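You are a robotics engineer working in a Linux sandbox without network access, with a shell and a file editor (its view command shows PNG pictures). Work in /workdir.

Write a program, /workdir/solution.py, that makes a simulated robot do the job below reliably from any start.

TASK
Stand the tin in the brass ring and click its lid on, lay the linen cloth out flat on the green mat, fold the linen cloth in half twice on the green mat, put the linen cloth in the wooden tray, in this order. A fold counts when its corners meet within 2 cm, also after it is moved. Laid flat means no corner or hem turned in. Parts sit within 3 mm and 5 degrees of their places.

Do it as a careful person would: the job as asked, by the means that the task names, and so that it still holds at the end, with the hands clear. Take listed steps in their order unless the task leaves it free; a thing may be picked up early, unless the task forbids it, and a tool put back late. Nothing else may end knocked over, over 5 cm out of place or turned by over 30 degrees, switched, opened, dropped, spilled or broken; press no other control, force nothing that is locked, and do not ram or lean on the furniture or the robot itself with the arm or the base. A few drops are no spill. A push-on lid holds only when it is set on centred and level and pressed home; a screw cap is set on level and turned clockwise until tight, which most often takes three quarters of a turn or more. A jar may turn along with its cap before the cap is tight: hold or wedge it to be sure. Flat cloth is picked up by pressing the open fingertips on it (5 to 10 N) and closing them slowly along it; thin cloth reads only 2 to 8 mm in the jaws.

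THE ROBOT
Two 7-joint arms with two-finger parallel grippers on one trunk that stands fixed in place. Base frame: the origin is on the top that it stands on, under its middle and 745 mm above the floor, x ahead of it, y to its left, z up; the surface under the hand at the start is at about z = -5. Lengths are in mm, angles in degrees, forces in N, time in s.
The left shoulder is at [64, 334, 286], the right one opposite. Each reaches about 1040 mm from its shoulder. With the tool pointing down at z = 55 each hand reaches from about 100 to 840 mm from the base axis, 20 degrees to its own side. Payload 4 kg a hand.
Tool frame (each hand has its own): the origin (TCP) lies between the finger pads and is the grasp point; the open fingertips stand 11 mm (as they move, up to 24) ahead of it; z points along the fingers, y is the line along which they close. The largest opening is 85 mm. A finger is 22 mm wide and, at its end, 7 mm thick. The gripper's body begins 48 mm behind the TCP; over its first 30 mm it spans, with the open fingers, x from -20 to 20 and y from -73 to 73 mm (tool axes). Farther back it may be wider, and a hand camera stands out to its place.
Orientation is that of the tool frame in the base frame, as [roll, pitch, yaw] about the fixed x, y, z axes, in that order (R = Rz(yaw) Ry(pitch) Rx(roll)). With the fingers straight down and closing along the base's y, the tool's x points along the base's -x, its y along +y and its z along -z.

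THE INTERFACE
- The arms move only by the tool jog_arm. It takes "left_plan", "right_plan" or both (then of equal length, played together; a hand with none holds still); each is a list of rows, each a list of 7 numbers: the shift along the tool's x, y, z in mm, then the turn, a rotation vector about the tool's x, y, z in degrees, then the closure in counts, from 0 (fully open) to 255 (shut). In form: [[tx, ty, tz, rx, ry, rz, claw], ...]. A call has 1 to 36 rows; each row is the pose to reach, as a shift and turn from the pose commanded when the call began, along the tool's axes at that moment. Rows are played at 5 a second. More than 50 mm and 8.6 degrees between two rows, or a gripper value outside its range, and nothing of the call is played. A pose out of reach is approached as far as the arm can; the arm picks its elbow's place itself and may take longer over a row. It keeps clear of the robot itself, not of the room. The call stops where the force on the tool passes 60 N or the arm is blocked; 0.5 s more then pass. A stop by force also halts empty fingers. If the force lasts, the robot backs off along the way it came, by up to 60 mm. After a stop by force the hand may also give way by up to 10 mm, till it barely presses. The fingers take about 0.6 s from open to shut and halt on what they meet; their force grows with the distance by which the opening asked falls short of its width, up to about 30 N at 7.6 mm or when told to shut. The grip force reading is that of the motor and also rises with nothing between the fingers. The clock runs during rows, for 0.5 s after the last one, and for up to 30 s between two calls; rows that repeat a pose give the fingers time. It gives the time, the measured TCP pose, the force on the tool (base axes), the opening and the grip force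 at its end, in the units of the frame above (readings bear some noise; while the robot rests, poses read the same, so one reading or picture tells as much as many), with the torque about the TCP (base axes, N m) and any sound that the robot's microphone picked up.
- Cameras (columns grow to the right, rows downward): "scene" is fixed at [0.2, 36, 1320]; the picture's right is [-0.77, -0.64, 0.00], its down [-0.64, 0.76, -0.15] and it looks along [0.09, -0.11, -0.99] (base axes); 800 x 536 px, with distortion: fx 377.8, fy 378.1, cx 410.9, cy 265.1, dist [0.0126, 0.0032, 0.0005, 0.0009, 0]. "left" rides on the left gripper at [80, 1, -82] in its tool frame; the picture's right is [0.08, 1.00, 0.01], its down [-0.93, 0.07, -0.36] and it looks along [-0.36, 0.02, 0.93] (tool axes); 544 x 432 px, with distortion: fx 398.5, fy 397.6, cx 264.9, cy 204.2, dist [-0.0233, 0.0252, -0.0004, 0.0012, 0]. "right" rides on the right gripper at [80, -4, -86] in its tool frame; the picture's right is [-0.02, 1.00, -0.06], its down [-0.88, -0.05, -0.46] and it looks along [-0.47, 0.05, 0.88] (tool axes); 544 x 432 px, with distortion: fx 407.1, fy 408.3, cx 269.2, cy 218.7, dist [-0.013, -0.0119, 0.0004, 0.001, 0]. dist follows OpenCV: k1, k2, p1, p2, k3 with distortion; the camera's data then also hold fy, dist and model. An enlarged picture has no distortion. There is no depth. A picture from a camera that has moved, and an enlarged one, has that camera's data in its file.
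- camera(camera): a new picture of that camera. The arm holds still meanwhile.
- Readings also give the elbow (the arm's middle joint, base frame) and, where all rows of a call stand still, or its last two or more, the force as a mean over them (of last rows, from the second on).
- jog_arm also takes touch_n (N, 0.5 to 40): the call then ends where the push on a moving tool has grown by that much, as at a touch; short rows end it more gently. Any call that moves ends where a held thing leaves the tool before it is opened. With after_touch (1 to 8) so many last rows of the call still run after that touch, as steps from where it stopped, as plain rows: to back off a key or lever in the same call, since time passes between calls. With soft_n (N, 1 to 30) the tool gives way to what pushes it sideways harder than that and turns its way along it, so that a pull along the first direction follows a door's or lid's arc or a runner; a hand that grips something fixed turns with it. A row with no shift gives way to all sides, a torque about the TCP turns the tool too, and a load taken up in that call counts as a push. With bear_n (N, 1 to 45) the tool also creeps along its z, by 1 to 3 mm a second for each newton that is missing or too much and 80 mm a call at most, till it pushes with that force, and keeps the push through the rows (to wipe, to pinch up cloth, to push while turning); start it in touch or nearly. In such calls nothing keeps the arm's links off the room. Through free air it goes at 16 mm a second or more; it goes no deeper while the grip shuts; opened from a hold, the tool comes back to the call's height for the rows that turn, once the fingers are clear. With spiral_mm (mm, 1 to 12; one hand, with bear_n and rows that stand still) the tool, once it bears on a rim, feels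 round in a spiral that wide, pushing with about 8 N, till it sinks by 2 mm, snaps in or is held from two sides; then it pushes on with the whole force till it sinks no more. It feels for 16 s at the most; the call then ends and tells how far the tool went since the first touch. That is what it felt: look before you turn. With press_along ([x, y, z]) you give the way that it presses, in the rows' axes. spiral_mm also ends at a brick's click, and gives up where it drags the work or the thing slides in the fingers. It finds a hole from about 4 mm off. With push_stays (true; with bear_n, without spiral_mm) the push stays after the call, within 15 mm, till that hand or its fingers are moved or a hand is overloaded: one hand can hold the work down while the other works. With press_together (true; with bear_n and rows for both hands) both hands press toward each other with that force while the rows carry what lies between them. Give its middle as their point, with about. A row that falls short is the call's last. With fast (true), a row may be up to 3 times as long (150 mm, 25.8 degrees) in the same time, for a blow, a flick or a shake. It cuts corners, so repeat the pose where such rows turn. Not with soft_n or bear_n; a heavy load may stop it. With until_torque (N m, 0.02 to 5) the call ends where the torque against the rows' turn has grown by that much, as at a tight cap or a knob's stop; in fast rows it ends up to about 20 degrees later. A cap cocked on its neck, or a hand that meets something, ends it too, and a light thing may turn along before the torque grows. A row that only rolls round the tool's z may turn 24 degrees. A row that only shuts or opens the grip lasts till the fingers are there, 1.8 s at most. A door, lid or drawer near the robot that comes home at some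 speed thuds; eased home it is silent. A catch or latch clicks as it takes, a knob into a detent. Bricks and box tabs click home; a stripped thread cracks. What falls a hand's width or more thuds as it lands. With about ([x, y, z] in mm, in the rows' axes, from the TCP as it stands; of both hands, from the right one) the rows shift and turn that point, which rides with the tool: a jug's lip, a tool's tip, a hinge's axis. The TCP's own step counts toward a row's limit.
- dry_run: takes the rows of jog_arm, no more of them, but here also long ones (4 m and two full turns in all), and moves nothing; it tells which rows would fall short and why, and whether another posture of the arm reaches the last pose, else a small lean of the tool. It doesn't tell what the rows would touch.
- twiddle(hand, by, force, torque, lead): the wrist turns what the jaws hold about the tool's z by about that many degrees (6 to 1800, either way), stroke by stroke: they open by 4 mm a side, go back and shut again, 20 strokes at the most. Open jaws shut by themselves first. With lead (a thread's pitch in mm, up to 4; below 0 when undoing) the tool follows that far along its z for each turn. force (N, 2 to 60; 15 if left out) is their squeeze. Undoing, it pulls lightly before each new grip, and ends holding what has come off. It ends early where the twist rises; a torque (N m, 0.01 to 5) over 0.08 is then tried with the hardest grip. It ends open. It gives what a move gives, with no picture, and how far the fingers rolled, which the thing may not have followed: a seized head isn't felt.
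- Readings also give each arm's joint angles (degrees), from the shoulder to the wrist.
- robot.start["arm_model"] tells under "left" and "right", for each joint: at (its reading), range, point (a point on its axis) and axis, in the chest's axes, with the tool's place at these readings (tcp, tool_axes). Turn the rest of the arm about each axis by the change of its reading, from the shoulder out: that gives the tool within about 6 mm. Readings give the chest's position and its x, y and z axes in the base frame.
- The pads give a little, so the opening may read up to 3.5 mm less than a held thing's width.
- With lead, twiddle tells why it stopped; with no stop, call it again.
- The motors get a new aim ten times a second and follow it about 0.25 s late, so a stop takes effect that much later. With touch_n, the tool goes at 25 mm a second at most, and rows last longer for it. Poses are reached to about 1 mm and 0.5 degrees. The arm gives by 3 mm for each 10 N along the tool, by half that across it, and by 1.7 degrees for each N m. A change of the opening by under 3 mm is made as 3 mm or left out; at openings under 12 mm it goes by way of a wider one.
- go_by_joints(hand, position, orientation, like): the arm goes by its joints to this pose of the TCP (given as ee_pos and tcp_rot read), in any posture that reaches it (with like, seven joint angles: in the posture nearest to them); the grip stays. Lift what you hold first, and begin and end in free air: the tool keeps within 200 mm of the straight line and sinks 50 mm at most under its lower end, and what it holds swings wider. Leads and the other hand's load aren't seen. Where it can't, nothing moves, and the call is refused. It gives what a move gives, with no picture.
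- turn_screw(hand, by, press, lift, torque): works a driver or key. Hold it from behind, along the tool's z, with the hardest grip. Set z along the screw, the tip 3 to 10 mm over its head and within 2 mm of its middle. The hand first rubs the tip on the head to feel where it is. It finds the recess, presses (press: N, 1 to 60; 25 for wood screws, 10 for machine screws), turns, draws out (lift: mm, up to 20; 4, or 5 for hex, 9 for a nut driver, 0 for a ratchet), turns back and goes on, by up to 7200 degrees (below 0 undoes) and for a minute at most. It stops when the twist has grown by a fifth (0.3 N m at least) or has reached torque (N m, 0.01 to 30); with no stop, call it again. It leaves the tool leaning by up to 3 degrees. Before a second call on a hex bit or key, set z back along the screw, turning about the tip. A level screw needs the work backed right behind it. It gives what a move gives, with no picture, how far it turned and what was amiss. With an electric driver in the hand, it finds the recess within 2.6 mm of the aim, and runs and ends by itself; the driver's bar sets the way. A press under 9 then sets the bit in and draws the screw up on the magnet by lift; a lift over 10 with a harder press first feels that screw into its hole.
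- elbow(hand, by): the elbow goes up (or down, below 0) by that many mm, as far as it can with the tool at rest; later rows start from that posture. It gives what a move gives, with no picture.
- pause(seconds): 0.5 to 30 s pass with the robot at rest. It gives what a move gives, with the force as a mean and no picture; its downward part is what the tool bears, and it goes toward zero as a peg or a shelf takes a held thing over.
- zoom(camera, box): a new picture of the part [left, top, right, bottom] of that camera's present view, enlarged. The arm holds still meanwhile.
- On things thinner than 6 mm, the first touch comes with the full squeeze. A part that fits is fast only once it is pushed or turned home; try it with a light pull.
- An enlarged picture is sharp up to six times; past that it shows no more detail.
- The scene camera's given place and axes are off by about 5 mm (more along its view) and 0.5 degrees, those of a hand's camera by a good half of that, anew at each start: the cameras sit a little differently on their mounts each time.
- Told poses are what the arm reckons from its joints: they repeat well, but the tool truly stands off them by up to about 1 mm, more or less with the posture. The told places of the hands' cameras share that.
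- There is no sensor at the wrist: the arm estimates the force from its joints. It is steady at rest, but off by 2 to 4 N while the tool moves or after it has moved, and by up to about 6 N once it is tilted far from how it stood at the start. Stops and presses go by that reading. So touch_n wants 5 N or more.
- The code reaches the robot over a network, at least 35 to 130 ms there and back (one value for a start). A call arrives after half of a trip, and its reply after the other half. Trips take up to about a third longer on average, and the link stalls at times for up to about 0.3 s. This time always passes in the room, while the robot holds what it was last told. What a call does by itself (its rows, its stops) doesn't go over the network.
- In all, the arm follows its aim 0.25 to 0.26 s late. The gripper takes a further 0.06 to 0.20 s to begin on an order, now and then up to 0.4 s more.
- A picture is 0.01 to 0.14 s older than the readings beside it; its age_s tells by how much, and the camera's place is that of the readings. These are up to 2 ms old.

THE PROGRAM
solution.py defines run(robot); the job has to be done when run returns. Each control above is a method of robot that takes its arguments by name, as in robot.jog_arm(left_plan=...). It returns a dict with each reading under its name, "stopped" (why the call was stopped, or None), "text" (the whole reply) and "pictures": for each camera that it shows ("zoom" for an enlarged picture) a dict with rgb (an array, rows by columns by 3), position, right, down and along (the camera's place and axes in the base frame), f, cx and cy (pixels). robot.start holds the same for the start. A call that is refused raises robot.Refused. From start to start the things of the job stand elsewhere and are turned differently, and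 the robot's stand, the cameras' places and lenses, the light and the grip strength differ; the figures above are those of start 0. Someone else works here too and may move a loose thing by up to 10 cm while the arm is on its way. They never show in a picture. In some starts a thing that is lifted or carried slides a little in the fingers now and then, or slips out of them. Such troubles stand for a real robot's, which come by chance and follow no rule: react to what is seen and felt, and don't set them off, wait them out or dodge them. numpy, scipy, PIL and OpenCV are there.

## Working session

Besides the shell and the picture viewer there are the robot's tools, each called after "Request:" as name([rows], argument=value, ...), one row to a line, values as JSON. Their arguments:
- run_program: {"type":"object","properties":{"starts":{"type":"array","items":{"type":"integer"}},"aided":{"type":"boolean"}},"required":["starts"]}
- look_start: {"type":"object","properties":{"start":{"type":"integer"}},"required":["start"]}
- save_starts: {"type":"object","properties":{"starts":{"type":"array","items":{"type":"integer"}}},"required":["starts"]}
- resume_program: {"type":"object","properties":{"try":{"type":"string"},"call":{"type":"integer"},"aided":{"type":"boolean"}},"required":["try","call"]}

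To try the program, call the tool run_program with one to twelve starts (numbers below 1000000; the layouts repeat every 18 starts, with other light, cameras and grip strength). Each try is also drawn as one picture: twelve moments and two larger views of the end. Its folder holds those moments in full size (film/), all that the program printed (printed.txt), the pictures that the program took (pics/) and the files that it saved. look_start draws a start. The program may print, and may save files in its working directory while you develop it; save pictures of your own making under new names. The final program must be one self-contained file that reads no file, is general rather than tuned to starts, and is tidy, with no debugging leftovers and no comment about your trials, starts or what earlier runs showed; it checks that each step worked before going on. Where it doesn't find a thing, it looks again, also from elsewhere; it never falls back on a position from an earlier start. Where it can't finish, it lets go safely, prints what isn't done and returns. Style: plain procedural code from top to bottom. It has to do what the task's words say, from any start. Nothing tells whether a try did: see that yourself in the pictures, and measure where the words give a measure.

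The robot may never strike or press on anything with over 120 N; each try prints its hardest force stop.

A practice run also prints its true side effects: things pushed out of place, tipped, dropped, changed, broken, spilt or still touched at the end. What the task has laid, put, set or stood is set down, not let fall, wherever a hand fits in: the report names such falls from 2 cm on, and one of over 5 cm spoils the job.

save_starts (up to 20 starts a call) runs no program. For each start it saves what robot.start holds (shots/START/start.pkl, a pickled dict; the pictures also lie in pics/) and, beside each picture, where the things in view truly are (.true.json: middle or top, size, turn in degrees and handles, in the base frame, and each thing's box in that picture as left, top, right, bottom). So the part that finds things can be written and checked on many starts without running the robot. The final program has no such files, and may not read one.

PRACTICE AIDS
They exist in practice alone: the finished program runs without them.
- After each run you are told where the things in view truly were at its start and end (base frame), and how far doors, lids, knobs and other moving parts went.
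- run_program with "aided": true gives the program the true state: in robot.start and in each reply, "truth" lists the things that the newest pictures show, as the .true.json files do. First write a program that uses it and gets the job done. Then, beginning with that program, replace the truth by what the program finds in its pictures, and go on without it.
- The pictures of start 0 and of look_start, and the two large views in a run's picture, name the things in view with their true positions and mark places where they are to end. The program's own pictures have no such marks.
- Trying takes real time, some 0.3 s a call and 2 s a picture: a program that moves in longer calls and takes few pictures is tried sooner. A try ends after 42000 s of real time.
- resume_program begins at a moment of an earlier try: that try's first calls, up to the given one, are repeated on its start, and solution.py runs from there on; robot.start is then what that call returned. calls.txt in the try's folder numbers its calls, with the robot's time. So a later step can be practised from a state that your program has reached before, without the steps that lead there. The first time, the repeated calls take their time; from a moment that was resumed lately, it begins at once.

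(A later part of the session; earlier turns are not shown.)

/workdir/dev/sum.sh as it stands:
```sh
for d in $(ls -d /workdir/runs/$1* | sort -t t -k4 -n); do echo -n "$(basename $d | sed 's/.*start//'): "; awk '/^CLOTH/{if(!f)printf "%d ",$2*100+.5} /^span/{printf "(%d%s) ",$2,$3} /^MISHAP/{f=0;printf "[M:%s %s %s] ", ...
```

View /workdir/out/m1.png

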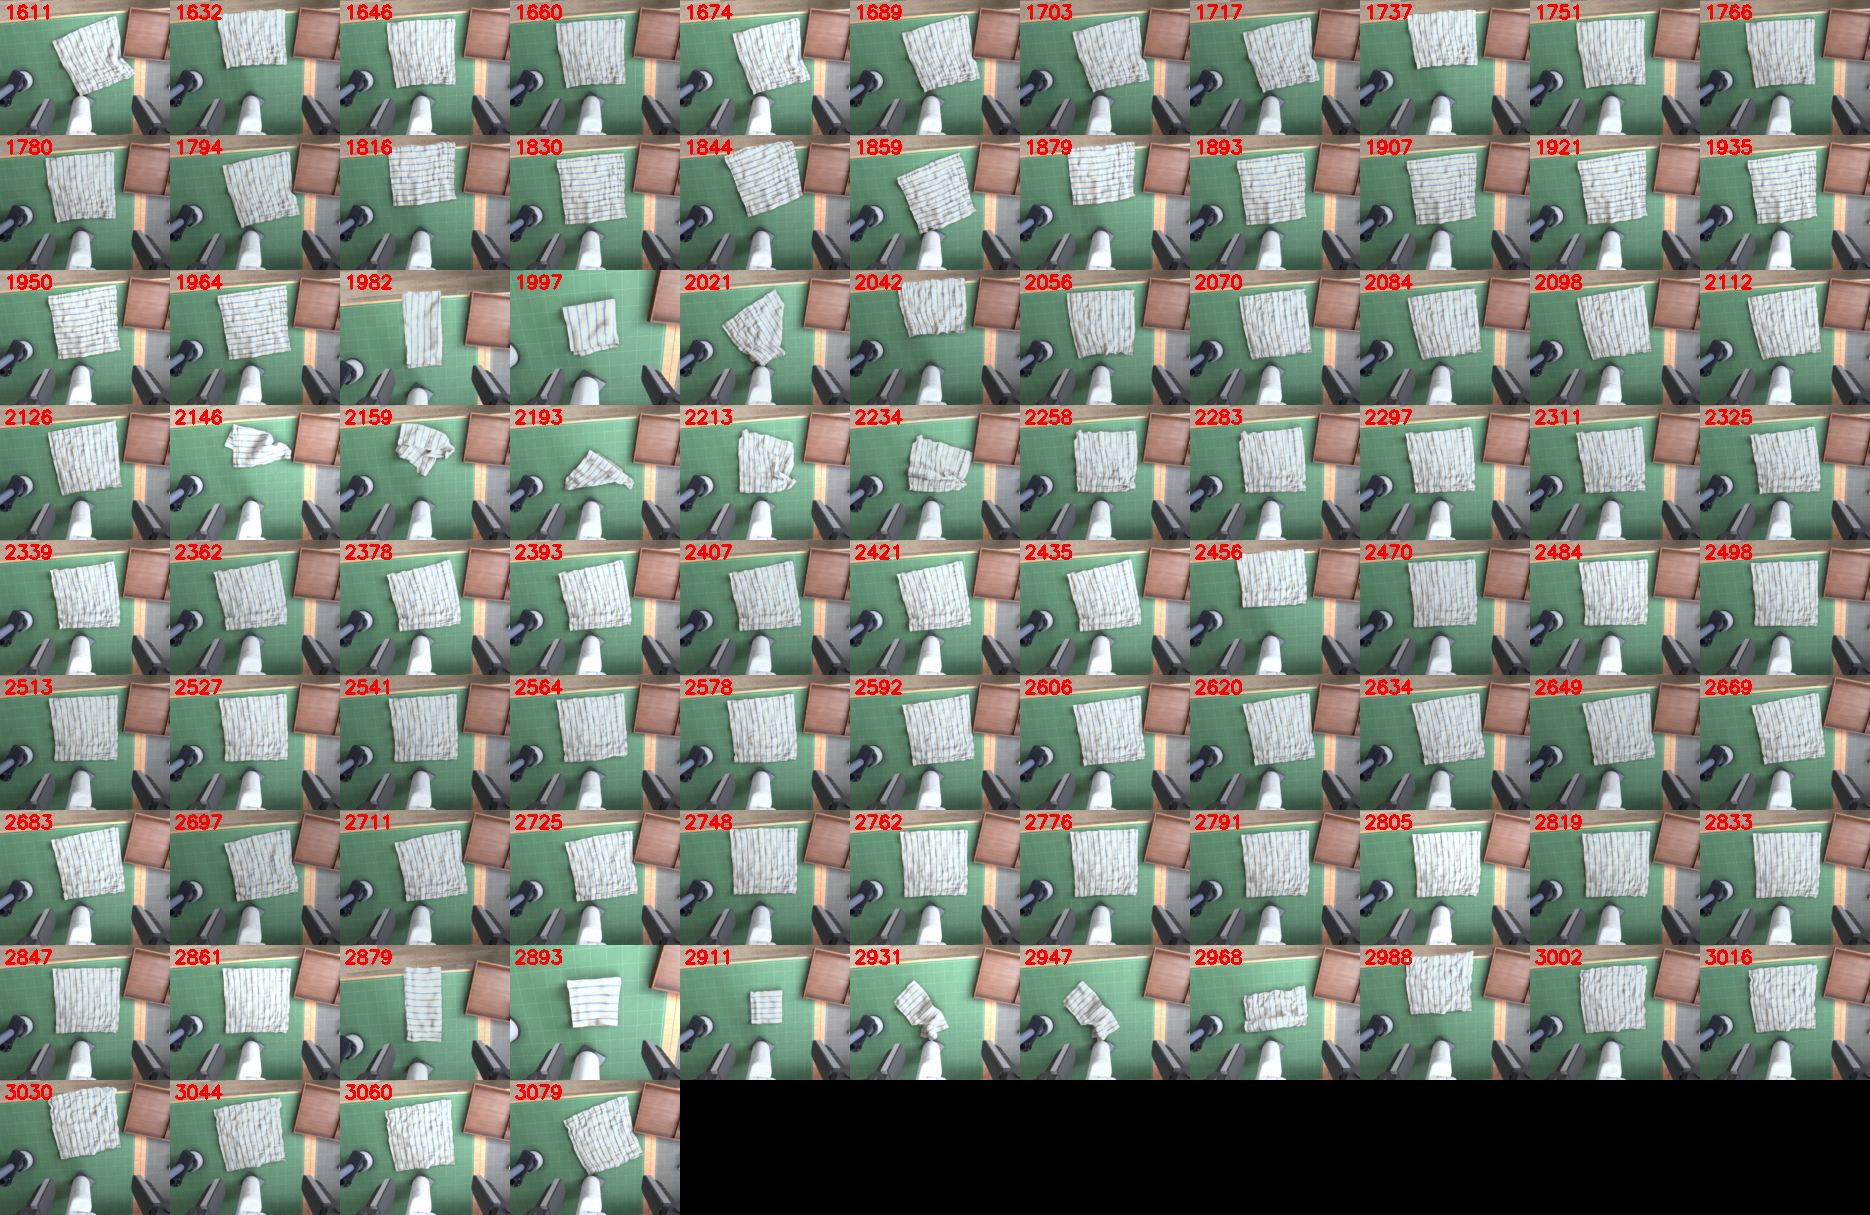

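View /workdir/out/m2.png

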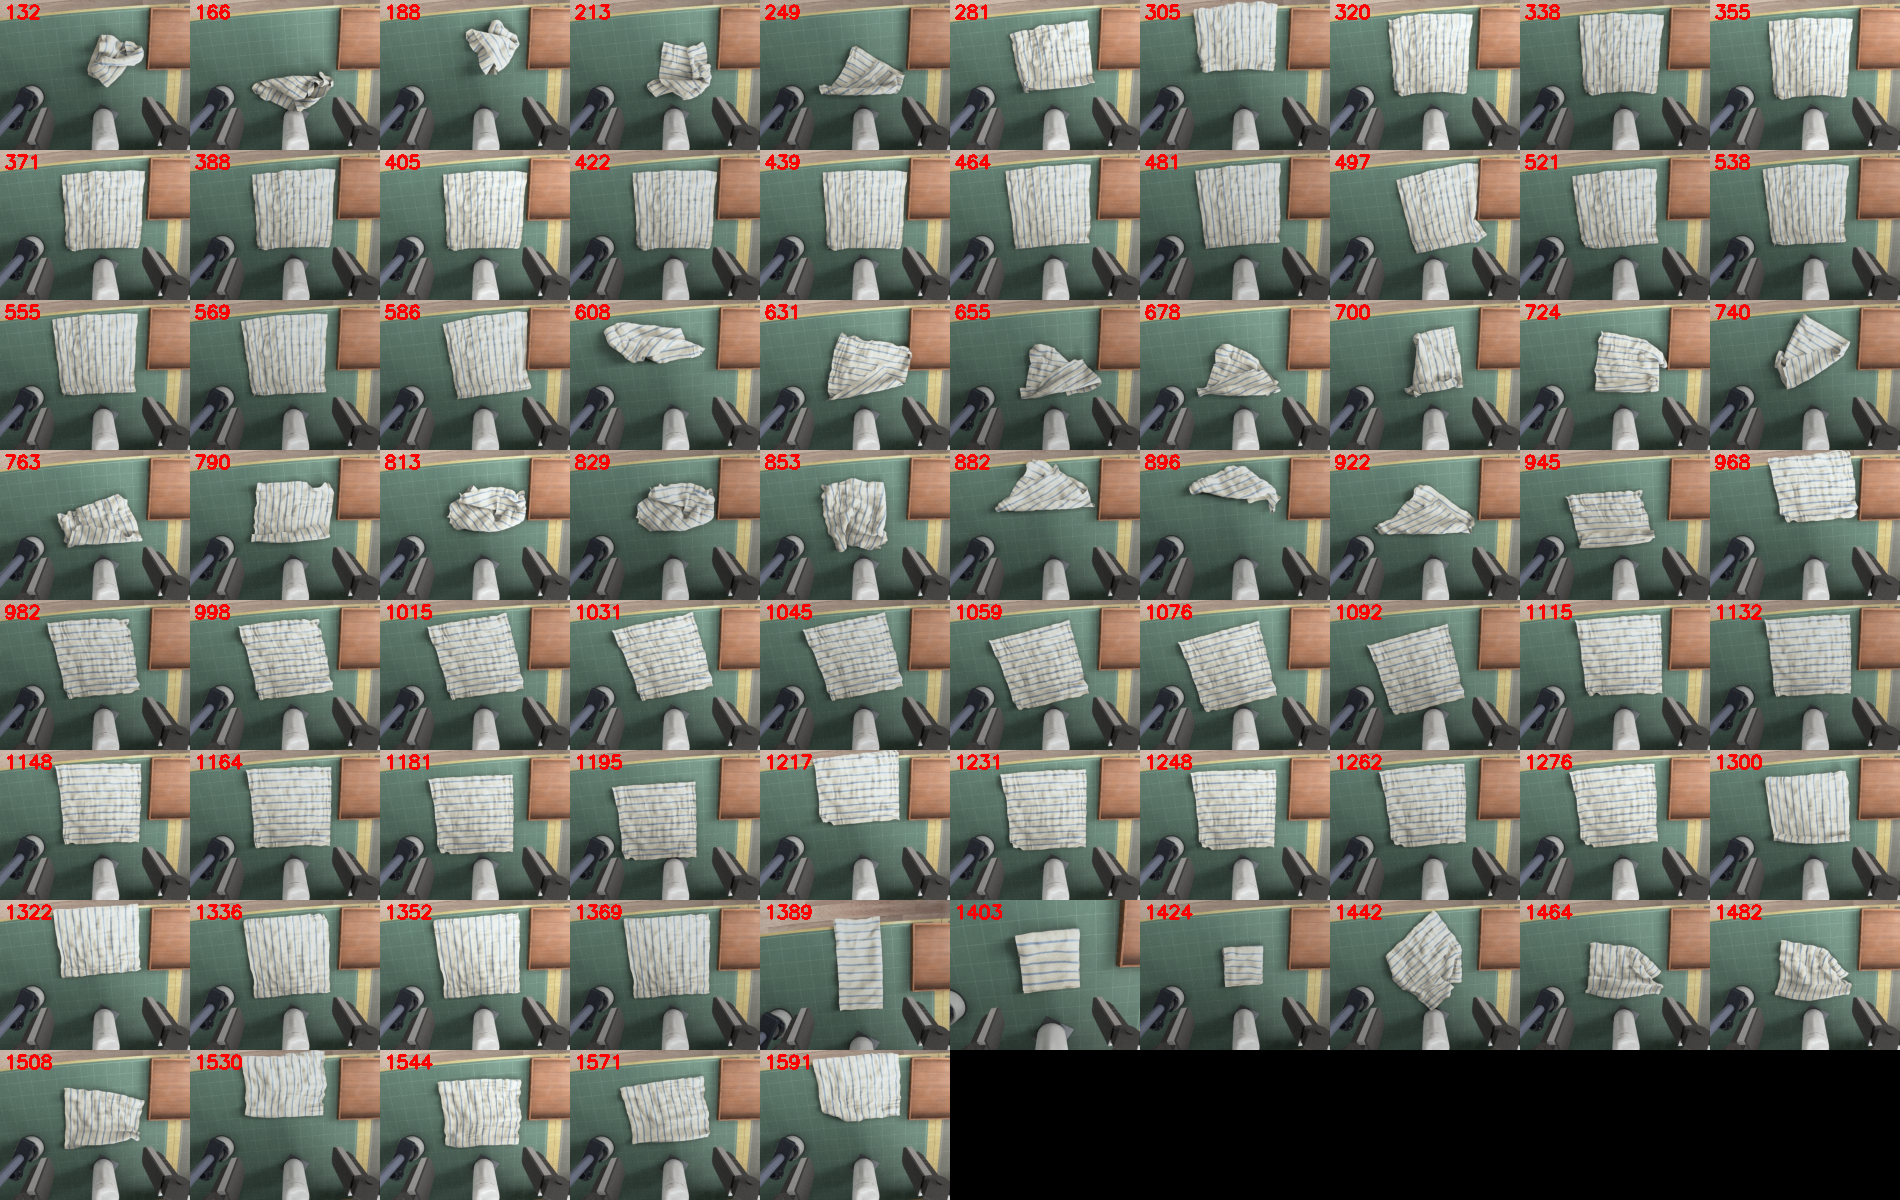

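```bash
cd /workdir; ls runs/102_start1002/pics | grep -v png | tail -3; cat runs/102_start1002/pics/3079_right.json; echo; head -30 runs/102_start1000/calls.txt; for s in 1000 1001 1004 1005 1006 1007 1008 1009 1010 1011; do tail -1 runs/102_start$s/calls.txt; done; awk '{print $2}' runs/102_start1000/calls.txt | sort | uniq -c
```

```text
969_right.json
983_right.json
997_right.json
{"position": [309.8, -183.2, 563.0], "right": [0.5553, -0.8317, -0.0048], "down": [-0.8162, -0.5461, 0.1884], "along": [-0.1592, -0.1007, -0.9821], "f": 354.6, "cx": 268.3, "cy": 229.0, "fy": 355.6, "dist": [-0.0621, 0.0277, -0.0011, 0.0016, 0], "model": "radial", "age_s": 0.031}
1 3.0 s go_by_joints
2 3.1 s camera
3 10.8 s go_by_joints
4 12.3 s jog_arm
5 13.8 s jog_arm
6 17.1 s jog_arm
7 17.9 s jog_arm
8 19.9 s jog_arm
9 21.3 s jog_arm
10 25.7 s go_by_joints
11 27.2 s jog_arm
12 27.3 s camera
13 29.1 s go_by_joints
14 29.2 s camera
15 32.5 s go_by_joints
16 32.6 s camera
17 42.5 s go_by_joints
18 42.5 s camera
19 46.6 s go_by_joints
20 46.7 s camera
21 48.9 s go_by_joints
22 49.0 s camera
23 60.8 s go_by_joints
24 60.8 s camera
25 66.5 s go_by_joints
26 66.5 s camera
27 73.9 s go_by_joints
28 73.9 s camera
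29 76.6 s go_by_joints
30 76.7 s camera
1077 2827.9 s go_by_joints
1142 2856.7 s go_by_joints
573 1447.2 s go_by_joints
379 951.5 s go_by_joints
677 1773.5 s go_by_joints
532 1324.4 s go_by_joints
361 875.4 s go_by_joints
540 1273.4 s go_by_joints
335 873.8 s go_by_joints
263 674.1 s go_by_joints
      1 10.8
      1 100.0
      1 1004.1
      1 1005.7
      1 1010.7
      1 1012.1
      1 1013.8
      1 1015.6
      1 1017.4
      1 1021.6
      1 1023.5
      1 1029.2
      1 1030.6
      1 1033.8
      1 1035.3
      1 1035.4
      1 1039.1
      1 1040.5
      1 1044.5
      1 1045.8
      1 1047.4
      1 1049.1
      1 105.5
      1 1051.0
      1 1052.3
      1 1054.2
      1 1058.1
      1 1059.5
      1 1063.1
      2 1064.5
      1 1068.3
      1 1069.7
      1 1073.7
      1 1075.3
      1 1076.8
      1 1078.6
      1 108.2
      1 1080.4
      1 1081.7
      1 1083.6
      1 1087.7
      1 1089.0
      1 109.6
      1 1092.7
      1 1094.2
      1 1094.3
      1 1097.9
      1 1099.0
      1 110.8
      1 1103.0
      1 1104.1
      1 1105.7
      1 1107.3
      1 1109.1
      1 1126.2
      1 1130.6
      1 1131.4
      1 1132.1
      1 1133.0
      1 1139.7
      1 1141.0
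      1 1143.0
      1 1146.3
      1 1147.7
      1 1151.1
      1 1152.3
      1 1152.4
      1 1155.6
      1 1157.1
      1 1162.4
      1 1163.8
      1 1165.3
      1 1167.2
      1 1169.1
      1 1172.8
      1 1174.7
      1 118.0
      1 1180.5
      1 1181.9
      1 1185.3
      2 1186.7
      2 1189.4
      2 119.2
      1 1193.0
      1 1194.1
      1 1197.5
      1 1198.7
      1 12.3
      1 1200.3
      1 1201.9
      1 1203.7
      1 121.3
      1 121.4
      1 1220.6
      1 1226.8
      1 1227.5
      1 1228.3
      1 1236.1
      1 1237.9
      1 1239.6
      2 124.4
      1 1241.8
      1 1243.6
      1 1249.2
      1 1250.3
      1 1254.8
      2 1256.0
      1 1258.7
      1 1258.8
      1 1264.5
      1 1265.8
      1 1271.6
      1 1273.7
      1 1275.2
      1 1276.9
      1 1278.8
      1 1280.6
      1 1282.3
      1 1288.2
      1 1289.6
      1 1293.4
      2 1295.0
      2 1297.7
      1 13.8
      1 1301.9
      1 1303.3
      1 1309.1
      1 1310.6
      1 1312.4
      1 1314.2
      1 1316.1
      1 1317.2
      1 1319.1
      1 1325.0
      1 1326.6
      1 1329.5
      1 133.5
      1 1330.8
      1 1330.9
      1 1333.5
      1 1333.6
      2 134.5
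      1 1342.9
      1 1344.6
      1 1349.7
      1 135.7
      1 1350.9
      1 1352.6
      1 1354.3
      1 1355.9
      1 1372.7
      1 1375.9
      1 1380.6
      1 1386.2
      1 1387.5
      1 1389.8
      1 1393.0
      1 1394.3
      1 140.5
      1 1402.2
      2 1403.6
      1 1408.2
      1 1409.4
      1 1412.7
      1 1413.8
      1 142.8
      1 1420.3
      1 1425.2
      1 1433.0
      1 1435.5
      1 1437.3
      1 144.2
      1 1443.2
      1 1444.3
      1 1448.2
      2 1449.6
      2 1452.0
      1 1455.0
      1 1456.1
      1 1461.6
      1 1462.8
      1 1464.3
      1 1466.0
      1 1467.7
      1 1475.4
      1 1480.6
      1 1481.3
      1 1482.0
      1 1489.8
      1 1490.8
      1 1492.8
      1 1498.1
      1 1499.3
      1 1502.0
      2 1503.4
      1 1506.7
      1 1508.3
      1 151.9
      1 1512.7
      1 1514.4
      1 1515.9
      1 1517.6
      1 1519.3
      1 1527.6
      1 153.3
      1 1532.0
      1 1532.7
      1 1533.5
      1 1534.2
      1 1535.0
      1 1535.7
      1 1536.5
      1 1537.2
      1 1538.0
      1 1545.8
      1 1547.0
      1 1549.1
      1 1554.6
      1 1555.8
      1 1558.8
      1 1559.9
      1 156.1
      1 1560.0
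      1 1566.4
      1 1566.5
      2 1575.5
      1 158.0
      1 1581.0
      1 1582.1
      1 1583.7
      1 1585.3
      1 159.2
      1 1593.1
      1 1596.6
      1 1604.5
      1 1605.5
      1 1606.8
      1 1608.0
      1 1611.3
      2 1612.5
      1 1616.8
      1 1618.4
      1 1622.3
      1 1623.5
      1 1625.0
      1 1626.6
      1 1628.2
      1 1635.8
      1 1640.0
      1 1640.7
      1 1641.5
      1 1642.2
      1 1643.0
      1 1643.7
      1 1644.5
      1 1645.2
      1 165.3
      1 1653.0
      1 1653.9
      1 1656.1
      1 166.2
      1 166.3
      1 1661.6
      1 1662.7
      1 1665.8
      2 1667.1
      1 1669.8
      1 1669.9
      1 1674.2
      1 1675.4
      2 168.6
      1 1683.2
      1 1684.8
      1 1686.6
      1 1688.4
      1 1690.1
      1 1697.8
      1 17.1
      1 17.9
      1 1702.2
      1 1703.0
      1 1703.7
      1 1704.5
      1 1705.2
      1 1706.0
      1 1706.7
      1 1707.5
      1 1708.2
      1 1709.0
      1 1709.7
      1 1710.5
      1 1711.2
      1 1712.0
      1 1712.7
      1 1713.5
      1 1714.3
      1 1715.0
      1 1715.8
      1 1716.7
      1 1717.4
      1 1718.2
      1 1725.3
      1 1726.7
      1 1728.9
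      1 1734.3
      1 1735.5
      1 1738.8
      2 1740.0
      1 1743.1
      1 1744.5
      1 1746.0
      1 1748.0
      1 1752.1
      1 1753.8
      1 1757.2
      1 1758.5
      1 1758.6
      1 176.1
      1 1762.3
      1 1763.5
      1 1767.3
      1 1768.4
      1 177.8
      1 1770.2
      1 1771.9
      1 1773.5
      1 178.8
      1 1781.2
      1 1785.5
      1 1786.3
      1 1787.0
      1 1787.8
      1 1788.5
      1 1789.3
      1 1790.1
      1 1790.8
      1 1791.6
      1 1799.3
      1 1800.9
      1 1803.4
      1 1808.9
      1 181.8
      1 1810.3
      1 1815.1
      2 1816.3
      1 1820.6
      1 1821.8
      1 1827.4
      1 1828.7
      1 183.9
      1 1830.5
      1 1832.2
      1 1833.9
      1 1855.2
      1 186.1
      1 1860.0
      1 1860.7
      1 1861.5
      1 1862.3
      1 187.2
      1 1870.1
      1 1871.2
      1 1873.1
      1 1874.9
      1 1877.0
      1 1878.9
      1 1884.6
      1 1885.7
      1 1890.2
      1 1891.3
      1 1891.4
      2 1894.1
      1 1898.0
      1 1899.2
      1 19.9
      1 1904.0
      1 1905.1
      1 1906.7
      1 1908.4
      1 1910.3
      1 1927.2
      1 193.1
      1 1931.6
      1 1932.3
      1 194.4
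      1 194.5
      1 1940.1
      1 1941.4
      1 1943.6
      1 1949.2
      1 1950.3
      1 1953.1
      2 1954.3
      1 1957.0
      1 1957.1
      1 1961.2
      1 1962.4
      1 1966.2
      1 1967.4
      1 1969.1
      1 1970.8
      1 1972.3
      1 1979.9
      1 1984.3
      1 1985.0
      1 1985.8
      1 1993.6
      1 1995.1
      1 1997.3
      1 2002.9
      1 2004.1
      1 2007.0
      1 2008.3
      1 2008.5
      1 2012.1
      1 2013.3
      1 2016.9
      1 2018.0
      1 2019.7
      1 2021.7
      1 2023.4
      1 203.6
      1 2040.3
      1 2046.2
      1 2047.0
      1 2047.7
      1 2048.5
      1 2049.2
      1 205.0
      1 2050.0
      1 2050.7
      1 2058.5
      1 2059.8
      1 206.3
      1 2061.8
      1 2067.5
      1 2069.0
      1 2074.2
      1 2075.5
      1 2075.6
      1 208.5
      1 2081.0
      1 2085.9
      1 2087.5
      1 2089.3
      1 209.3
      1 2090.8
      1 2094.0
      1 21.3
      1 2101.8
      1 2104.3
      1 2105.7
      1 2106.8
      1 2110.9
      1 2112.0
      2 2117.0
      1 2120.6
      1 2121.7
      1 2126.5
      1 2128.2
      1 2130.2
      1 2131.9
      1 2133.4
      1 214.3
      1 2146.0
      1 215.1
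      1 2150.3
      1 2151.1
      1 2151.8
      1 2152.6
      1 2153.4
      1 2154.1
      1 2154.9
      1 2155.6
      1 2163.0
      1 2164.3
      1 2166.5
      1 217.2
      1 2171.7
      1 2172.8
      1 2176.2
      2 2177.4
      1 2181.0
      1 2182.2
      1 2187.5
      1 2189.1
      1 219.1
      1 2190.9
      1 2192.4
      1 2194.2
      1 2202.2
      1 2206.5
      1 2207.3
      1 2208.2
      1 2208.9
      1 2209.7
      1 2210.4
      1 2211.2
      1 2211.9
      1 2219.3
      1 222.3
      1 2220.7
      1 2222.8
      1 2228.1
      1 2229.2
      1 223.7
      1 2232.3
      2 2233.7
      1 2237.2
      1 2238.4
      1 2245.6
      1 2246.7
      1 2248.4
      1 2250.2
      1 2251.9
      1 2264.5
      1 2268.8
      1 2269.6
      1 2270.4
      1 2271.2
      1 2271.9
      1 2272.7
      1 2273.4
      1 2281.2
      1 2282.1
      1 2284.1
      1 2289.6
      2 229.0
      1 2290.8
      1 2293.6
      2 2295.0
      1 2297.7
      1 2297.8
      1 2301.8
      1 2302.9
      1 2307.8
      1 2308.9
      1 2310.6
      1 2312.4
      1 2313.9
      1 2326.6
      1 2330.9
      1 2331.7
      1 2332.4
      1 2333.2
      1 2333.9
      1 2340.7
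      1 2342.0
      1 2344.0
      1 2347.3
      1 2348.4
      1 235.4
      1 235.5
      1 2351.7
      2 2352.9
      1 2356.2
      1 2357.8
      1 2363.1
      1 2364.5
      1 2366.2
      1 2367.8
      1 2369.6
      1 2373.4
      1 2375.1
      1 238.5
      1 2381.0
      1 2382.4
      1 2385.8
      2 2387.2
      1 2389.9
      1 2390.0
      1 2395.6
      1 2397.2
      1 240.1
      1 2401.0
      1 2402.5
      1 2404.4
      1 2406.1
      1 2407.8
      1 2409.1
      1 241.7
      1 2411.0
      1 2414.8
      1 2416.2
      1 2419.8
      2 2421.2
      2 2423.9
      1 2429.5
      1 243.3
      1 2431.0
      1 2436.9
      1 2438.4
      1 2440.0
      1 2441.9
      1 2443.7
      1 2445.3
      1 2447.2
      1 2453.2
      1 2454.7
      1 2458.7
      1 2460.0
      1 2460.1
      1 2462.7
      1 2462.8
      1 2469.2
      1 2470.8
      1 2476.7
      1 2477.8
      1 2479.5
      1 2481.2
      1 2483.0
      1 25.7
      1 2504.4
      1 2508.9
      1 2509.7
      1 251.0
      1 2510.4
      1 2518.2
      1 2519.3
      1 2521.2
      1 2522.9
      1 2525.0
      1 2526.9
      1 2532.6
      1 2533.8
      1 2538.8
      1 254.3
      2 2540.0
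      1 2542.7
      1 2542.8
      1 2548.7
      1 2550.4
      1 2556.3
      1 2557.7
      1 2559.2
      1 2561.2
      1 2563.1
      1 2564.4
      1 2566.3
      1 2572.3
      1 2573.6
      1 2577.5
      2 2579.1
      2 2581.9
      1 2587.4
      1 2588.8
      1 2592.6
      1 2594.0
      1 2595.7
      1 2597.5
      1 2599.2
      1 2600.6
      1 2602.5
      1 2606.4
      1 2607.7
      1 2611.3
      2 2612.9
      2 2615.6
      1 262.2
      1 2625.0
      1 2626.2
      1 2631.1
      1 2632.7
      1 2634.5
      1 2636.3
      1 2637.9
      1 264.4
      1 2646.0
      1 2649.2
      1 265.9
      1 2653.9
      1 2659.5
      1 2660.7
      1 2662.8
      1 2665.9
      1 2667.2
      1 267.1
      1 2675.1
      1 2676.6
      1 2676.7
      1 2681.3
      1 2682.5
      1 2685.8
      1 2686.7
      1 2692.7
      1 2697.6
      1 27.2
      1 27.3
      1 2705.4
      1 2706.1
      1 2708.7
      1 2710.4
      1 2716.3
      1 2717.5
      1 2721.4
      1 2722.6
      1 2722.7
      1 2726.9
      1 2727.0
      1 2730.2
      1 2735.2
      1 2736.7
      1 2738.5
      1 2746.2
      1 2747.3
      1 2749.2
      1 275.3
      1 2751.9
      1 2757.4
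      1 2757.5
      1 276.4
      1 276.5
      2 2763.5
      1 2772.7
      1 2774.0
      1 2777.2
      1 2778.1
      1 2784.1
      1 2789.1
      1 2793.4
      1 2798.3
      1 280.1
      1 2803.9
      1 2806.0
      1 2807.7
      1 281.3
      1 2811.0
      1 2812.4
      1 2818.9
      1 2820.2
      1 2820.3
      1 2823.4
      1 2823.5
      1 2824.5
      1 2827.9
      1 285.8
      1 287.0
      1 288.5
      1 29.1
      1 29.2
      1 290.3
      1 291.9
      1 299.5
      1 3.0
      1 3.1
      1 302.1
      1 303.6
      1 308.7
      1 309.9
      1 311.2
      1 314.6
      2 315.8
      1 319.4
      1 32.5
      1 32.6
      1 321.1
      1 325.3
      1 326.4
      1 328.0
      1 329.6
      1 331.3
      1 348.2
      1 352.6
      1 353.4
      1 354.1
      1 354.9
      1 355.6
      1 356.4
      1 357.1
      1 357.9
      1 358.6
      1 359.3
      1 360.1
      1 361.1
      1 361.8
      1 362.6
      1 363.3
      1 364.1
      1 364.8
      1 372.4
      1 373.7
      1 375.9
      1 381.3
      1 382.4
      1 385.6
      1 386.9
      1 387.0
      1 390.4
      1 391.5
      1 396.1
      1 397.3
      1 399.0
      1 400.6
      1 402.3
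      1 415.1
      1 419.5
      2 42.5
      1 420.2
      1 428.1
      1 429.5
      1 431.6
      1 436.8
      1 438.1
      1 440.9
      2 442.1
      1 444.8
      1 444.9
      1 450.2
      1 451.4
      1 457.9
      1 459.5
      1 46.6
      1 46.7
      1 461.3
      1 462.9
      1 464.5
      1 472.9
      1 477.4
      1 478.2
      1 478.9
      1 479.7
      1 48.9
      1 480.4
      1 488.2
      1 489.6
      1 49.0
      1 491.7
      1 497.1
      1 498.3
      1 501.1
      2 502.3
      2 505.0
      1 511.2
      1 512.3
      1 517.8
      1 518.9
      1 520.6
      1 522.4
      1 524.2
      1 536.9
      1 539.3
      1 540.8
      1 546.4
      1 547.5
      1 548.8
      1 553.1
      1 554.7
      1 554.8
      2 557.5
      1 561.2
      1 562.8
      1 566.4
      1 567.6
      1 569.1
      1 571.0
      1 572.8
      1 585.9
      1 591.9
      1 592.6
      1 593.4
      1 594.1
      1 594.9
      2 60.8
      1 602.6
      1 604.0
      1 606.1
      1 611.7
      1 612.8
      1 617.8
      2 619.0
      2 621.7
      1 626.4
      1 628.0
      1 634.7
      1 636.3
      1 638.1
      1 639.8
      1 641.4
      1 649.3
      1 655.5
      1 656.3
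      1 657.1
      2 66.5
      1 664.9
      1 666.2
      1 668.4
      1 674.1
      1 675.4
      1 682.1
      1 683.4
      1 683.5
      1 686.9
      1 688.0
      1 694.0
      1 695.2
      1 696.9
      1 698.6
      1 700.4
      1 717.2
      1 721.5
      1 722.3
      1 723.0
      1 723.8
      2 73.9
      1 730.5
      1 731.9
      1 733.9
      1 737.2
      1 738.6
      1 741.9
      1 743.2
      1 743.3
      1 746.5
      1 747.9
      1 753.1
      1 754.6
      1 756.2
      1 758.0
      1 76.6
      1 76.7
      1 760.0
      1 763.9
      1 765.8
      1 771.6
      1 773.2
      1 776.6
      1 777.9
      1 778.0
      1 780.8
      1 780.9
      1 786.6
      1 788.0
      2 79.3
      1 791.8
      1 793.1
      1 794.7
      1 796.4
      1 798.3
      1 799.4
      1 801.3
      1 805.2
      1 806.9
      2 81.0
      1 810.5
      2 811.9
      1 814.6
      1 814.7
      1 821.0
      1 822.1
      1 827.9
      1 829.0
      1 83.2
      1 83.3
      1 830.8
      1 832.5
      1 834.1
      1 851.2
      1 855.8
      1 856.5
      1 857.3
      1 865.2
      1 866.4
      1 868.1
      1 869.1
      1 871.3
      1 873.2
      1 878.9
      1 880.0
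      1 885.2
      1 886.3
      1 886.4
      1 889.0
      1 889.1
      1 89.8
      1 893.3
      1 894.9
      2 90.8
      1 903.2
      1 904.7
      1 906.5
      1 908.1
      1 910.0
      1 914.1
      1 916.1
      1 919.8
      1 92.0
      1 921.1
      1 924.0
      2 925.4
      1 928.1
      1 928.2
      1 933.4
      1 934.9
      1 938.3
      1 939.7
      1 941.4
      1 943.2
      1 945.0
      1 946.6
      1 948.5
      1 952.3
      1 953.8
      1 957.1
      2 958.5
      1 96.7
      2 961.2
      1 965.1
      1 966.8
      1 975.1
      1 976.5
      1 978.0
      1 979.7
      1 98.8
      1 981.5
      1 985.6
      1 987.5
      1 991.3
      1 992.6
      1 995.6
      1 996.9
      1 997.0
      1 999.6
      1 999.7
```

```bash
cd /workdir; for r in 097 098 099 100 101; do echo == $r; sh dev/sum.sh $r 2>/dev/null | sed 's/{stripes[^}]*}//g' | cut -c1-700; done
```

```text
== 097
217: 99 10 10 49 FOLD1 {[-1 0] w3 b3 G5} t=936 rt=62
== 098
217: 99 10 10 48 FOLD1 {[-1 -2] w4 b7 G18} t=937 rt=70
== 099
217: 99 10 10 16 33 49 FOLD1 {[-1 0] w3 b4 G6} t=940 rt=87
== 100
222: tin lid  30 F 31 (365g) 50 (264g) 76 (294O) 78 PB 95 s95 s95 s96 q97 FOLD1 {[-0 -3] w4 b1 G13} FOLD2 {[4 9 2 3] w7 b5 G19} [M:folded cloth's meet] 27 (171g) 65 (302O) 72 (308O) 61 PB 96 s96 s! s96 s96 s96 s97 s97 q100 q99 (314I) 100 s100 s! q100 (304I) 98 s98 s98 FOLD1 {[-1 2] w4 b2 G11} FOLD2 {[5 -1 -1 7] w2 b4 G13}  {stands 2.23 G13} {[-0 3] w2 b3 G13} TRAY {[-2 -1 1 4] w2 b3 G13}  {stands 2.51 G13} t=1641 rt=2465
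223: tin lid  27 F 27 (188g) 58 (226g) 57 (282g) 63 (254g) 60 (294g) 80 (301O) 78 PB 99 s99 FOLD1 {[-2 -2] w3 b3 G7} FOLD2 {[-3 -2 -0 3] w2 b4 G11}  {stands 2.08 G11} {[-0 -1] w1 b3 G13} TRAY {[-3 -2 -2 -3] w3 b2 G7}  {stands 0.48 G7} t=854 rt=1507
224: tin spiral lid  31 F 39 (314g) 38 (265g) 69 (292O) 73 PB 90 s! s! s89 s! s90 s89 s90 s90 q90 (296I) 92 s! s! s92 s92 s! s91 s91 s91 (263g) 88 s! s91 s90 s92 s91 s! s93 (298O) 80 PB 94 s95 s93 PB 94 s! s94 s! s93 s! q95 FOLD1 {[-3 0] w6 b4 G18} [M:folded cloth's meet] 49 PI 48 REF OOR (290g) 64 [M:fingers got cloth] 63 (310g) 57 (278g) 61 (298g) 89 s! s91 s! s91 s91 s90 s92 s! q93 (305O) 74 PB 93 s93 s93 s94 s94 s93 s93 s! s! q94 (309I) 95 s94 s96 s95 q95 s95 s! s! q97 (303I) 96 s97 s97 s96 s98 s96 q96 q97 FOLD1 {[-5 2] w6 b6 G16} [M:folded cloth's meet] 49 PI 48 OOR (273g) 61 (307g) 60 (299g) 45 (256g) 29 (281g) 31 SH 40 (283g) 42 (233g) 28 (261g) 23 (203g) 22 SH 24 (232g) 35 (273g) 39 
225: tin lid  26 F 36 (364g) 41 (268g) 71 (305O) 77 PB 94 s93 s95 s! s95 s93 s93 s94 s94 q95 q96 (307I) 97 s97 s96 s97 FOLD1 {[-1 2] w5 b5 G17} FOLD2 {[2 2 3 8] w2 b5 G17} [M:folded cloth's meet] 25 (157g) 33 (266g) 38 (308g) 72 (305O) 75 PI 61 (314I) 62 (297I) 60 (309O) 73 SH 40 (291g) 70 (308O) 70 (310I) 82 (308O) 78 PB 94 s94 s93 s94 s! s94 s94 (310I) 92 s94 s94 s94 s! s93 (311I) 98 s97 q98 FOLD1 {[2 3] w4 b8 G9} [M:folded cloth's meet] 50 PI 49 (291g) 44 (311g) 85 s89 s97 s97 s98 s98 q99 s! q97 (309O) 81 PB 100 s98 s! s98 s98 (311I) 100 s100 s100 FOLD1 {[-3 -7] w2 b3 G26} FOLD2 {[6 -3 -2 3] w5 b4 G16}  {stands 2.14 G16} {[-2 6] w2 b3 G24} TRAY {[2 -1 -3 -1] w6 b5 G15}  {stands 2.85 G15} 
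226: tin lid  23 F 38 OOR (205g) 55 (232g) 60 (255g) 72 (270g) 72 (255g) 67 (260g) 74 (236g) 68 SH [M:fingers got cloth] 69 (239g) 70 [M:fingers got cloth] 69 (257g) 67 SLIP [M:move with stopped] 27 SH 24 (253g) 65 (232g) 79 (309O) 79 PB 99 s99 s! s! s! s! s! s! (306O) 82 PB 100 s99 s! s! s! s! s! FOLD1 {[-3 -0] w6 b6 G16} [M:folded cloth's meet] 50 PI 49 OOR (263g) 28 (300g) 31 (312g) 50 (308I) 68 (299O) 77 PB 96 s! s95 s! s! s! s! (306O) 79 PB 97 s! s! s! s! s97 s! q97 (299I) 96 s! s! s! s! s! s! (260g) 93 s! s! s! s94 s94 s! s! q96 s! (261g) 79 [M:fingers got cloth] 78 [M:fingers got cloth] 72 SLIP [M:move with stopped] 41 (362g) 50 (341g) 56 (245g) 57 (346g) 39 (233g) 74 SH 34 (361g) 48 
227: tin lid  31 F 34 [M:fingers got cloth] 34 (227g) 40 SLIP [M:move with stopped] 31 (346g) 55 (290O) 81 (300I) 93 s93 s93 s90 s91 s91 s! q93 (308O) 76 PB 94 s93 s94 s94 s! s! q92 (307I) 93 s93 s94 s! q93 s95 (305O) 81 PB 98 s! s98 s98 (309O) 80 PB 100 s! s100 s100 (303I) 94 s! s94 s95 s95 s95 s95 s95 q98 (304O) 79 PB 98 s99 s99 s98 PB 99 (308I) 98 s98 q100 FOLD1 {[1 1] w1 b3 G7} FOLD2 {[1 -1 -1 -0] w2 b4 G13}  {stands 1.7 G13} {[-2 2] w2 b2 G13} TRAY {[-2 -4 -7 -3] w2 b6 G11}  {stands 0.78 G11} t=2355 rt=3343
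228: tin lid  28 F 44 (251g) 38 (297g) 51 REF (296O) 71 PI 60 (309O) 64 PI 88 PI 88 s! s89 s! s! s90 s! q93 q94 q94 (301I) 96 s96 s97 s! s! s97 q99 q98 FOLD1 {[-2 -1] w2 b3 G15} FOLD2 {[3 3 -0 4] w2 b5 G28}  {stands 9.78 G28} {[-0 6] w2 b4 G32} TRAY {[-0 -1 -5 -4] w4 b5 G22}  {stands 10.36 G22} t=1218 rt=1857
229: tin lid  26 F 31 (377g) 37 (216g) 29 [M:fingers got cloth] 28 (264g) 36 (296g) 47 (371g) 33 (261g) 56 (230g) 64 SLIP [M:cloth was hand] 41 (258g) 74 (294O) 77 PB 96 s95 s96 s96 s97 s! q97 FOLD1 {[-5 -2] w3 b4 G15} FOLD2 {[-4 -2 2 3] w2 b5 G14}  {stands 3.15 G14} {[2 -2] w2 b4 G19} TRAY {[-1 -2 -1 -4] w4 b4 G15}  {stands 1.52 G15} t=1328 rt=2432
230: tin lid  27 F 29 (238g) 58 (234g) 85 s92 s! s! s! s94 s96 s96 PI 67 (300O) 60 PI 87 PI 69 (312O) 79 PB 99 s! s97 s! s98 q100 FOLD1 {[-2 1] w3 b3 G9} FOLD2 {[0 -3 3 1] w4 b6 G14}  {stands 1.68 G14} {[2 3] w1 b4 G18} TRAY {[1 -1 -4 -4] w3 b4 G14}  {stands -0.28 G14} t=1050 rt=1596
231: tin lid  28 F 42 [M:fingers got cloth] 48 (283g) 44 (218g) 37 (264g) 30 (381g) 46 SH 37 (321g) 53 (297O) 72 (297I) 90 s91 s91 s91 s93 s94 s94 s93 s92 q95 q95 FOLD1 {[-0 4] w6 b6 G11} [M:folded cloth's meet] 49 PI 48 (290I) 52 (288I) 57 (294I) 58 (282O) 80 PB 85 s88 s89 s91 s92 s88 s90 s89 q89 q89 PB 90 q89 (306I) 96 s96 s96 s97 s97 s97 s96 s97 (296I) 95 s95 s94 s95 FOLD1 {[-4 4] w6 b3 G7} [M:folded cloth's meet] 48 PI 48 (284I) 56 (300I) 58 (280g) 91 s93 s93 s95 s95 s! s95 FOLD1 {[-4 2] w4 b4 G14} FOLD2 {[15 -4 6 12] w3 b6 G23} [M:folded cloth's meet] 26 (156g) 89 (314g) 84 (302O) 75 PB 93 (300I) 95 s96 s97 s95 s93 q98 q98 FOLD1 {[0 2] w6 b4 G18} [M:folded cloth's meet] 50 PI 49 (311I) 
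232: tin lid  25 F 39 SLIP [M:move with stopped] 26 (218g) 34 (192g) 39 (281g) 71 (302O) 78 PB 91 s90 s90 PB 91 s90 s! s! s92 s! q93 q93 q93 FOLD1 {[-15 -8] w10 b1 G21} [M:folded cloth's meet] 45 PI 45 (293g) 34 (307g) 67 (307I) 94 s94 PB 95 s95 s! s! q95 q96 FOLD1 {[-7 0] w4 b4 G19} FOLD2 {[3 -1 5 5] w4 b5 G17}  {stands 6.06 G17} {[5 4] w4 b5 G17} OOR OOR TRAY {[-6 1 3 3] w7 b4 G13}  {stands 4.63 G13} t=1440 rt=2150
233: tin lid  29 F 36 (151g) 46 (262g) 52 (226g) 64 (235g) 78 (318O) 80 PB 99 FOLD1 {[-2 -2] w5 b7 G10} [M:folded cloth's meet] 50 PI 49 (305I) 100 s100 FOLD1 {[-2 -0] w3 b2 G7} FOLD2 {[-0 -3 -0 4] w2 b3 G12}  {stands 0.21 G12} {[0 -1] w2 b2 G15} TRAY {[-3 -1 -7 -1] w2 b6 G10}  {stands 1.87 G10} t=940 rt=1650
== 101
234: tin lid  28 F 35 (228g) 77 (306O) 79 PB 99 FOLD1 {[-4 1] w4 b4 G15} FOLD2 {[0 -6 2 3] w3 b5 G9}  {stands 1.11 G9} {[2 0] w2 b5 G15} TRAY {[-6 0 1 -3] w3 b4 G8}  {stands 0.69 G8} t=572 rt=832
235: tin lid  27 F 39 (251g) 63 (282I) 95 s95 s! s96 q97 s! (286g) 92 s! s! s94 s95 s97 (311I) 100 PB 100 FOLD1 {[1 -2] w3 b3 G7} FOLD2 {[2 2 -1 1] w2 b3 G12}  {stands 3 G12} {[-1 3] w2 b2 G11} TRAY {[-1 -0 -6 -2] w2 b2 G12}  {stands 2.72 G12} t=1011 rt=1546
236: tin spiral lid  25 F 25 F 42 (356g) 48 (217g) 53 (223g) 53 (253g) 72 (277O) 70 PB 87 s87 s88 s88 s88 s89 (312I) 99 s98 s99 FOLD1 {[2 0] w3 b7 G6} FOLD2 {[4 -5 -1 4] w2 b3 G16}  {stands 2.7 G16} {[-0 1] w2 b3 G21} TRAY {[-1 -4 -3 4] w6 b7 G16}  {stands 0.46 G16} t=1124 rt=1812
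237: tin lid  27 F 36 (254g) 44 (223g) 64 (231g) 72 (269g) 88 s98 s98 s98 (304I) 98 s98 s98 q99 FOLD1 {[1 0] w4 b2 G7} FOLD2 {[1 -1 -2 2] w2 b4 G13}  {stands 0.58 G13} {[-1 1] w1 b3 G16} TRAY {[-3 -1 -12 0] w3 b2 G19}  {stands -0.96 G19} t=939 rt=1510
238: tin lid  25 F 29 (325g) 35 (303g) 41 (170g) 60 (257g) 73 (306O) 77 PB 95 s96 s97 s96 q97 FOLD1 {[-8 -4] w12 b0 G9} [M:folded cloth's meet] 48 PI 47 (279g) 52 (302I) 61 (308I) 61 (245g) 91 s93 s93 s95 s95 s95 s95 (303O) 81 PB 97 FOLD1 {[-4 -1] w5 b1 G12} FOLD2 {[4 -2 2 5] w3 b5 G19}  {stands 6.58 G19} {[2 1] w3 b5 G21} TRAY {[-2 0 1 3] w3 b4 G15}  {stands 4.05 G15} t=1483 rt=2257
239: tin lid  27 F 59 (300g) 54 (311O) 83 PB 91 s91 s90 s92 s92 s92 s! (320I) 94 s94 PB 95 s94 q95 (312I) 94 PB 95 s96 s! s96 s97 s96 PI 85 s95 q97 (317O) 80 PB 97 s96 s! s! s97 s96 FOLD1 {[1 -2] w4 b2 G19} FOLD2 {[4 7 8 10] w13 b13 G26} [M:folded cloth's meet] 26 (173g) 83 (395g) 48 SLIP [M:move with stopped] 31 (311g) 48 (294O) 79 PB 89 s89 s90 s! s91 s91 s92 s! q93 FOLD1 {[1 -1] w4 b4 G17} [M:end of edge] 48 PI 47 (290g) 32 (308g) 95 FOLD1 {[-2 1] w2 b4 G7} FOLD2 {[5 4 0 7] w5 b4 G27}  {stands 8.56 G27} [M:corner of up] 25 [M:fingers got cloth] 25 (157g) 69 (305O) 73 PB 89 (305O) 75 PB 92 (304I) 81 (266g) 89 s90 s! s94 s94 s94 s! s! s94 q97 q98 FOLD1 {[-1 3] w7 b4 G20} FOLD2 {[2 3 0 9] w2
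242: tin lid  31 F 31 (265g) 66 (304O) 74 PB 95 s95 s88 (305O) 77 PB 97 s! s92 s! s! s91 s91 s92 q! [M:cloth slipped hand] 41 (250g) 49 (290g) 76 (309I) 79 (244g) 79 (257g) 83 (301O) 80 PB 99 FOLD1 {[-1 0] w2 b2 G7} FOLD2 {[-4 -4 0 2] w2 b3 G6}  {stands 3.21 G6} {[-0 -4] w1 b2 G7} TRAY {[-4 -3 -6 -8] w2 b2 G6}  {stands 0.71 G6} t=1313 rt=2036
243: tin lid  26 F 36 (341g) 46 (220g) 51 (391g) 37 (293g) 79 (304I) 88 (307O) 80 PB 99 s98 s98 q98 FOLD1 {[-2 -1] w2 b4 G7} FOLD2 {[-3 -5 0 3] w2 b3 G6}  {stands 0.04 G6} {[-0 -1] w1 b2 G6} TRAY {[-4 -1 -1 -4] w2 b3 G5}  {stands -0.84 G5} t=934 rt=1584
244: tin lid  23 F 29 (196g) 47 (309g) 70 (309O) 77 PB 93 s! s! s93 s! s! (306I) 95 PB 94 s! s94 s! s! s! s! (297g) 84 s! s! s! s! s! q81 (310O) 77 PB 94 s! s! s! s! q94 q95 q97 FOLD1 {[-11 -6] w10 b4 G9} [M:folded cloth's meet] 47 PI 46 OOR (272g) 31 (322g) 47 (291g) 46 (308g) 35 (304g) 34 (286g) 37 (282g) 71 (312O) 71 PB 89 s89 s! s! s! s! s! s! (313I) 89 PB 90 s90 s! s! s! s! s90 s90 (287g) 89 s! s! s! s! s91 s! s! q92 q92 (309O) 79 PB 93 s! s! s! s! q93 FOLD1 {[-4 4] w6 b7 G14} FOLD2 {[5 1 2 10] w12 b11 G25} [M:folded cloth's meet] 26 (155g) 41 REF OOR OOR OOR [M:fingers got cloth] 41 REF OOR OOR [M:fingers got cloth] 41 REF OOR OOR OOR OOR OOR OOR OOR OOR OOR [M:fingers got cloth] REF 4
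246: tin spiral lid  28 F 29 (248g) 59 [M:cloth slipped hand] 33 SLIP [M:cloth was hand] 27 [M:fingers got cloth] 29 (249g) 66 (305O) 75 PB 96 s96 s! s96 s! (308I) 98 q98 FOLD1 {[-4 1] w2 b3 G8} FOLD2 {[2 -10 0 5] w3 b4 G12} [M:folded cloth's meet] 26 [M:cloth slipped hand] 30 (308g) 48 (330g) 52 (288O) 71 (306I) 98 s98 s98 s98 s! s98 s! (310I) 98 s98 s98 q100 FOLD1 {[-3 -2] w2 b3 G9} FOLD2 {[-5 -5 -0 3] w2 b3 G11}  {stands 2.47 G11} {[0 -4] w2 b2 G24} TRAY {[-3 -1 -2 -6] w2 b3 G7}  [M:top layer short] 26 F [M:fingers got cloth] 26 F 35 (211g) 65 (256g) 66 (272g) 49 (268g) 41 (239g) 74 (307O) 79 PB 100 s! s100 s! s99 s96 s! s96 q97 FOLD1 {[-2 -2] w2 b3 G16} FOLD2 {[4 -3 -1 3] w2 b5 G23}  {st
249: tin lid  28 F 23 SLIP [M:cloth was hand] 32 (229g) 25 (253g) 50 (282O) 66 (285O) 62 PB 89 s91 s92 s93 s94 s92 s94 s93 q95 q95 q95 (307I) 96 s97 q99 FOLD1 {[1 2] w3 b6 G12} FOLD2 {[5 -0 -4 4] w3 b5 G16}  {stands 7.67 G16} {[-4 4] w1 b4 G17} TRAY {[-4 -5 -2 3] w4 b6 G14}  {stands 6.85 G14} t=1226 rt=1868
250: tin lid  25 F 51 (272g) 73 (303O) 74 PB 89 s89 s! s92 s! s! q93 q93 q93 (307I) 97 s97 FOLD1 {[-3 -1] w5 b3 G12} FOLD2 REF {[1 1 2 1] w3 b5 G18}  {stands 7.03 G18} {[2 1] w3 b5 G20} OOR OOR TRAY {[-1 -4 -3 0] w5 b5 G14}  {stands 7.58 G14} t=860 rt=1183
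```

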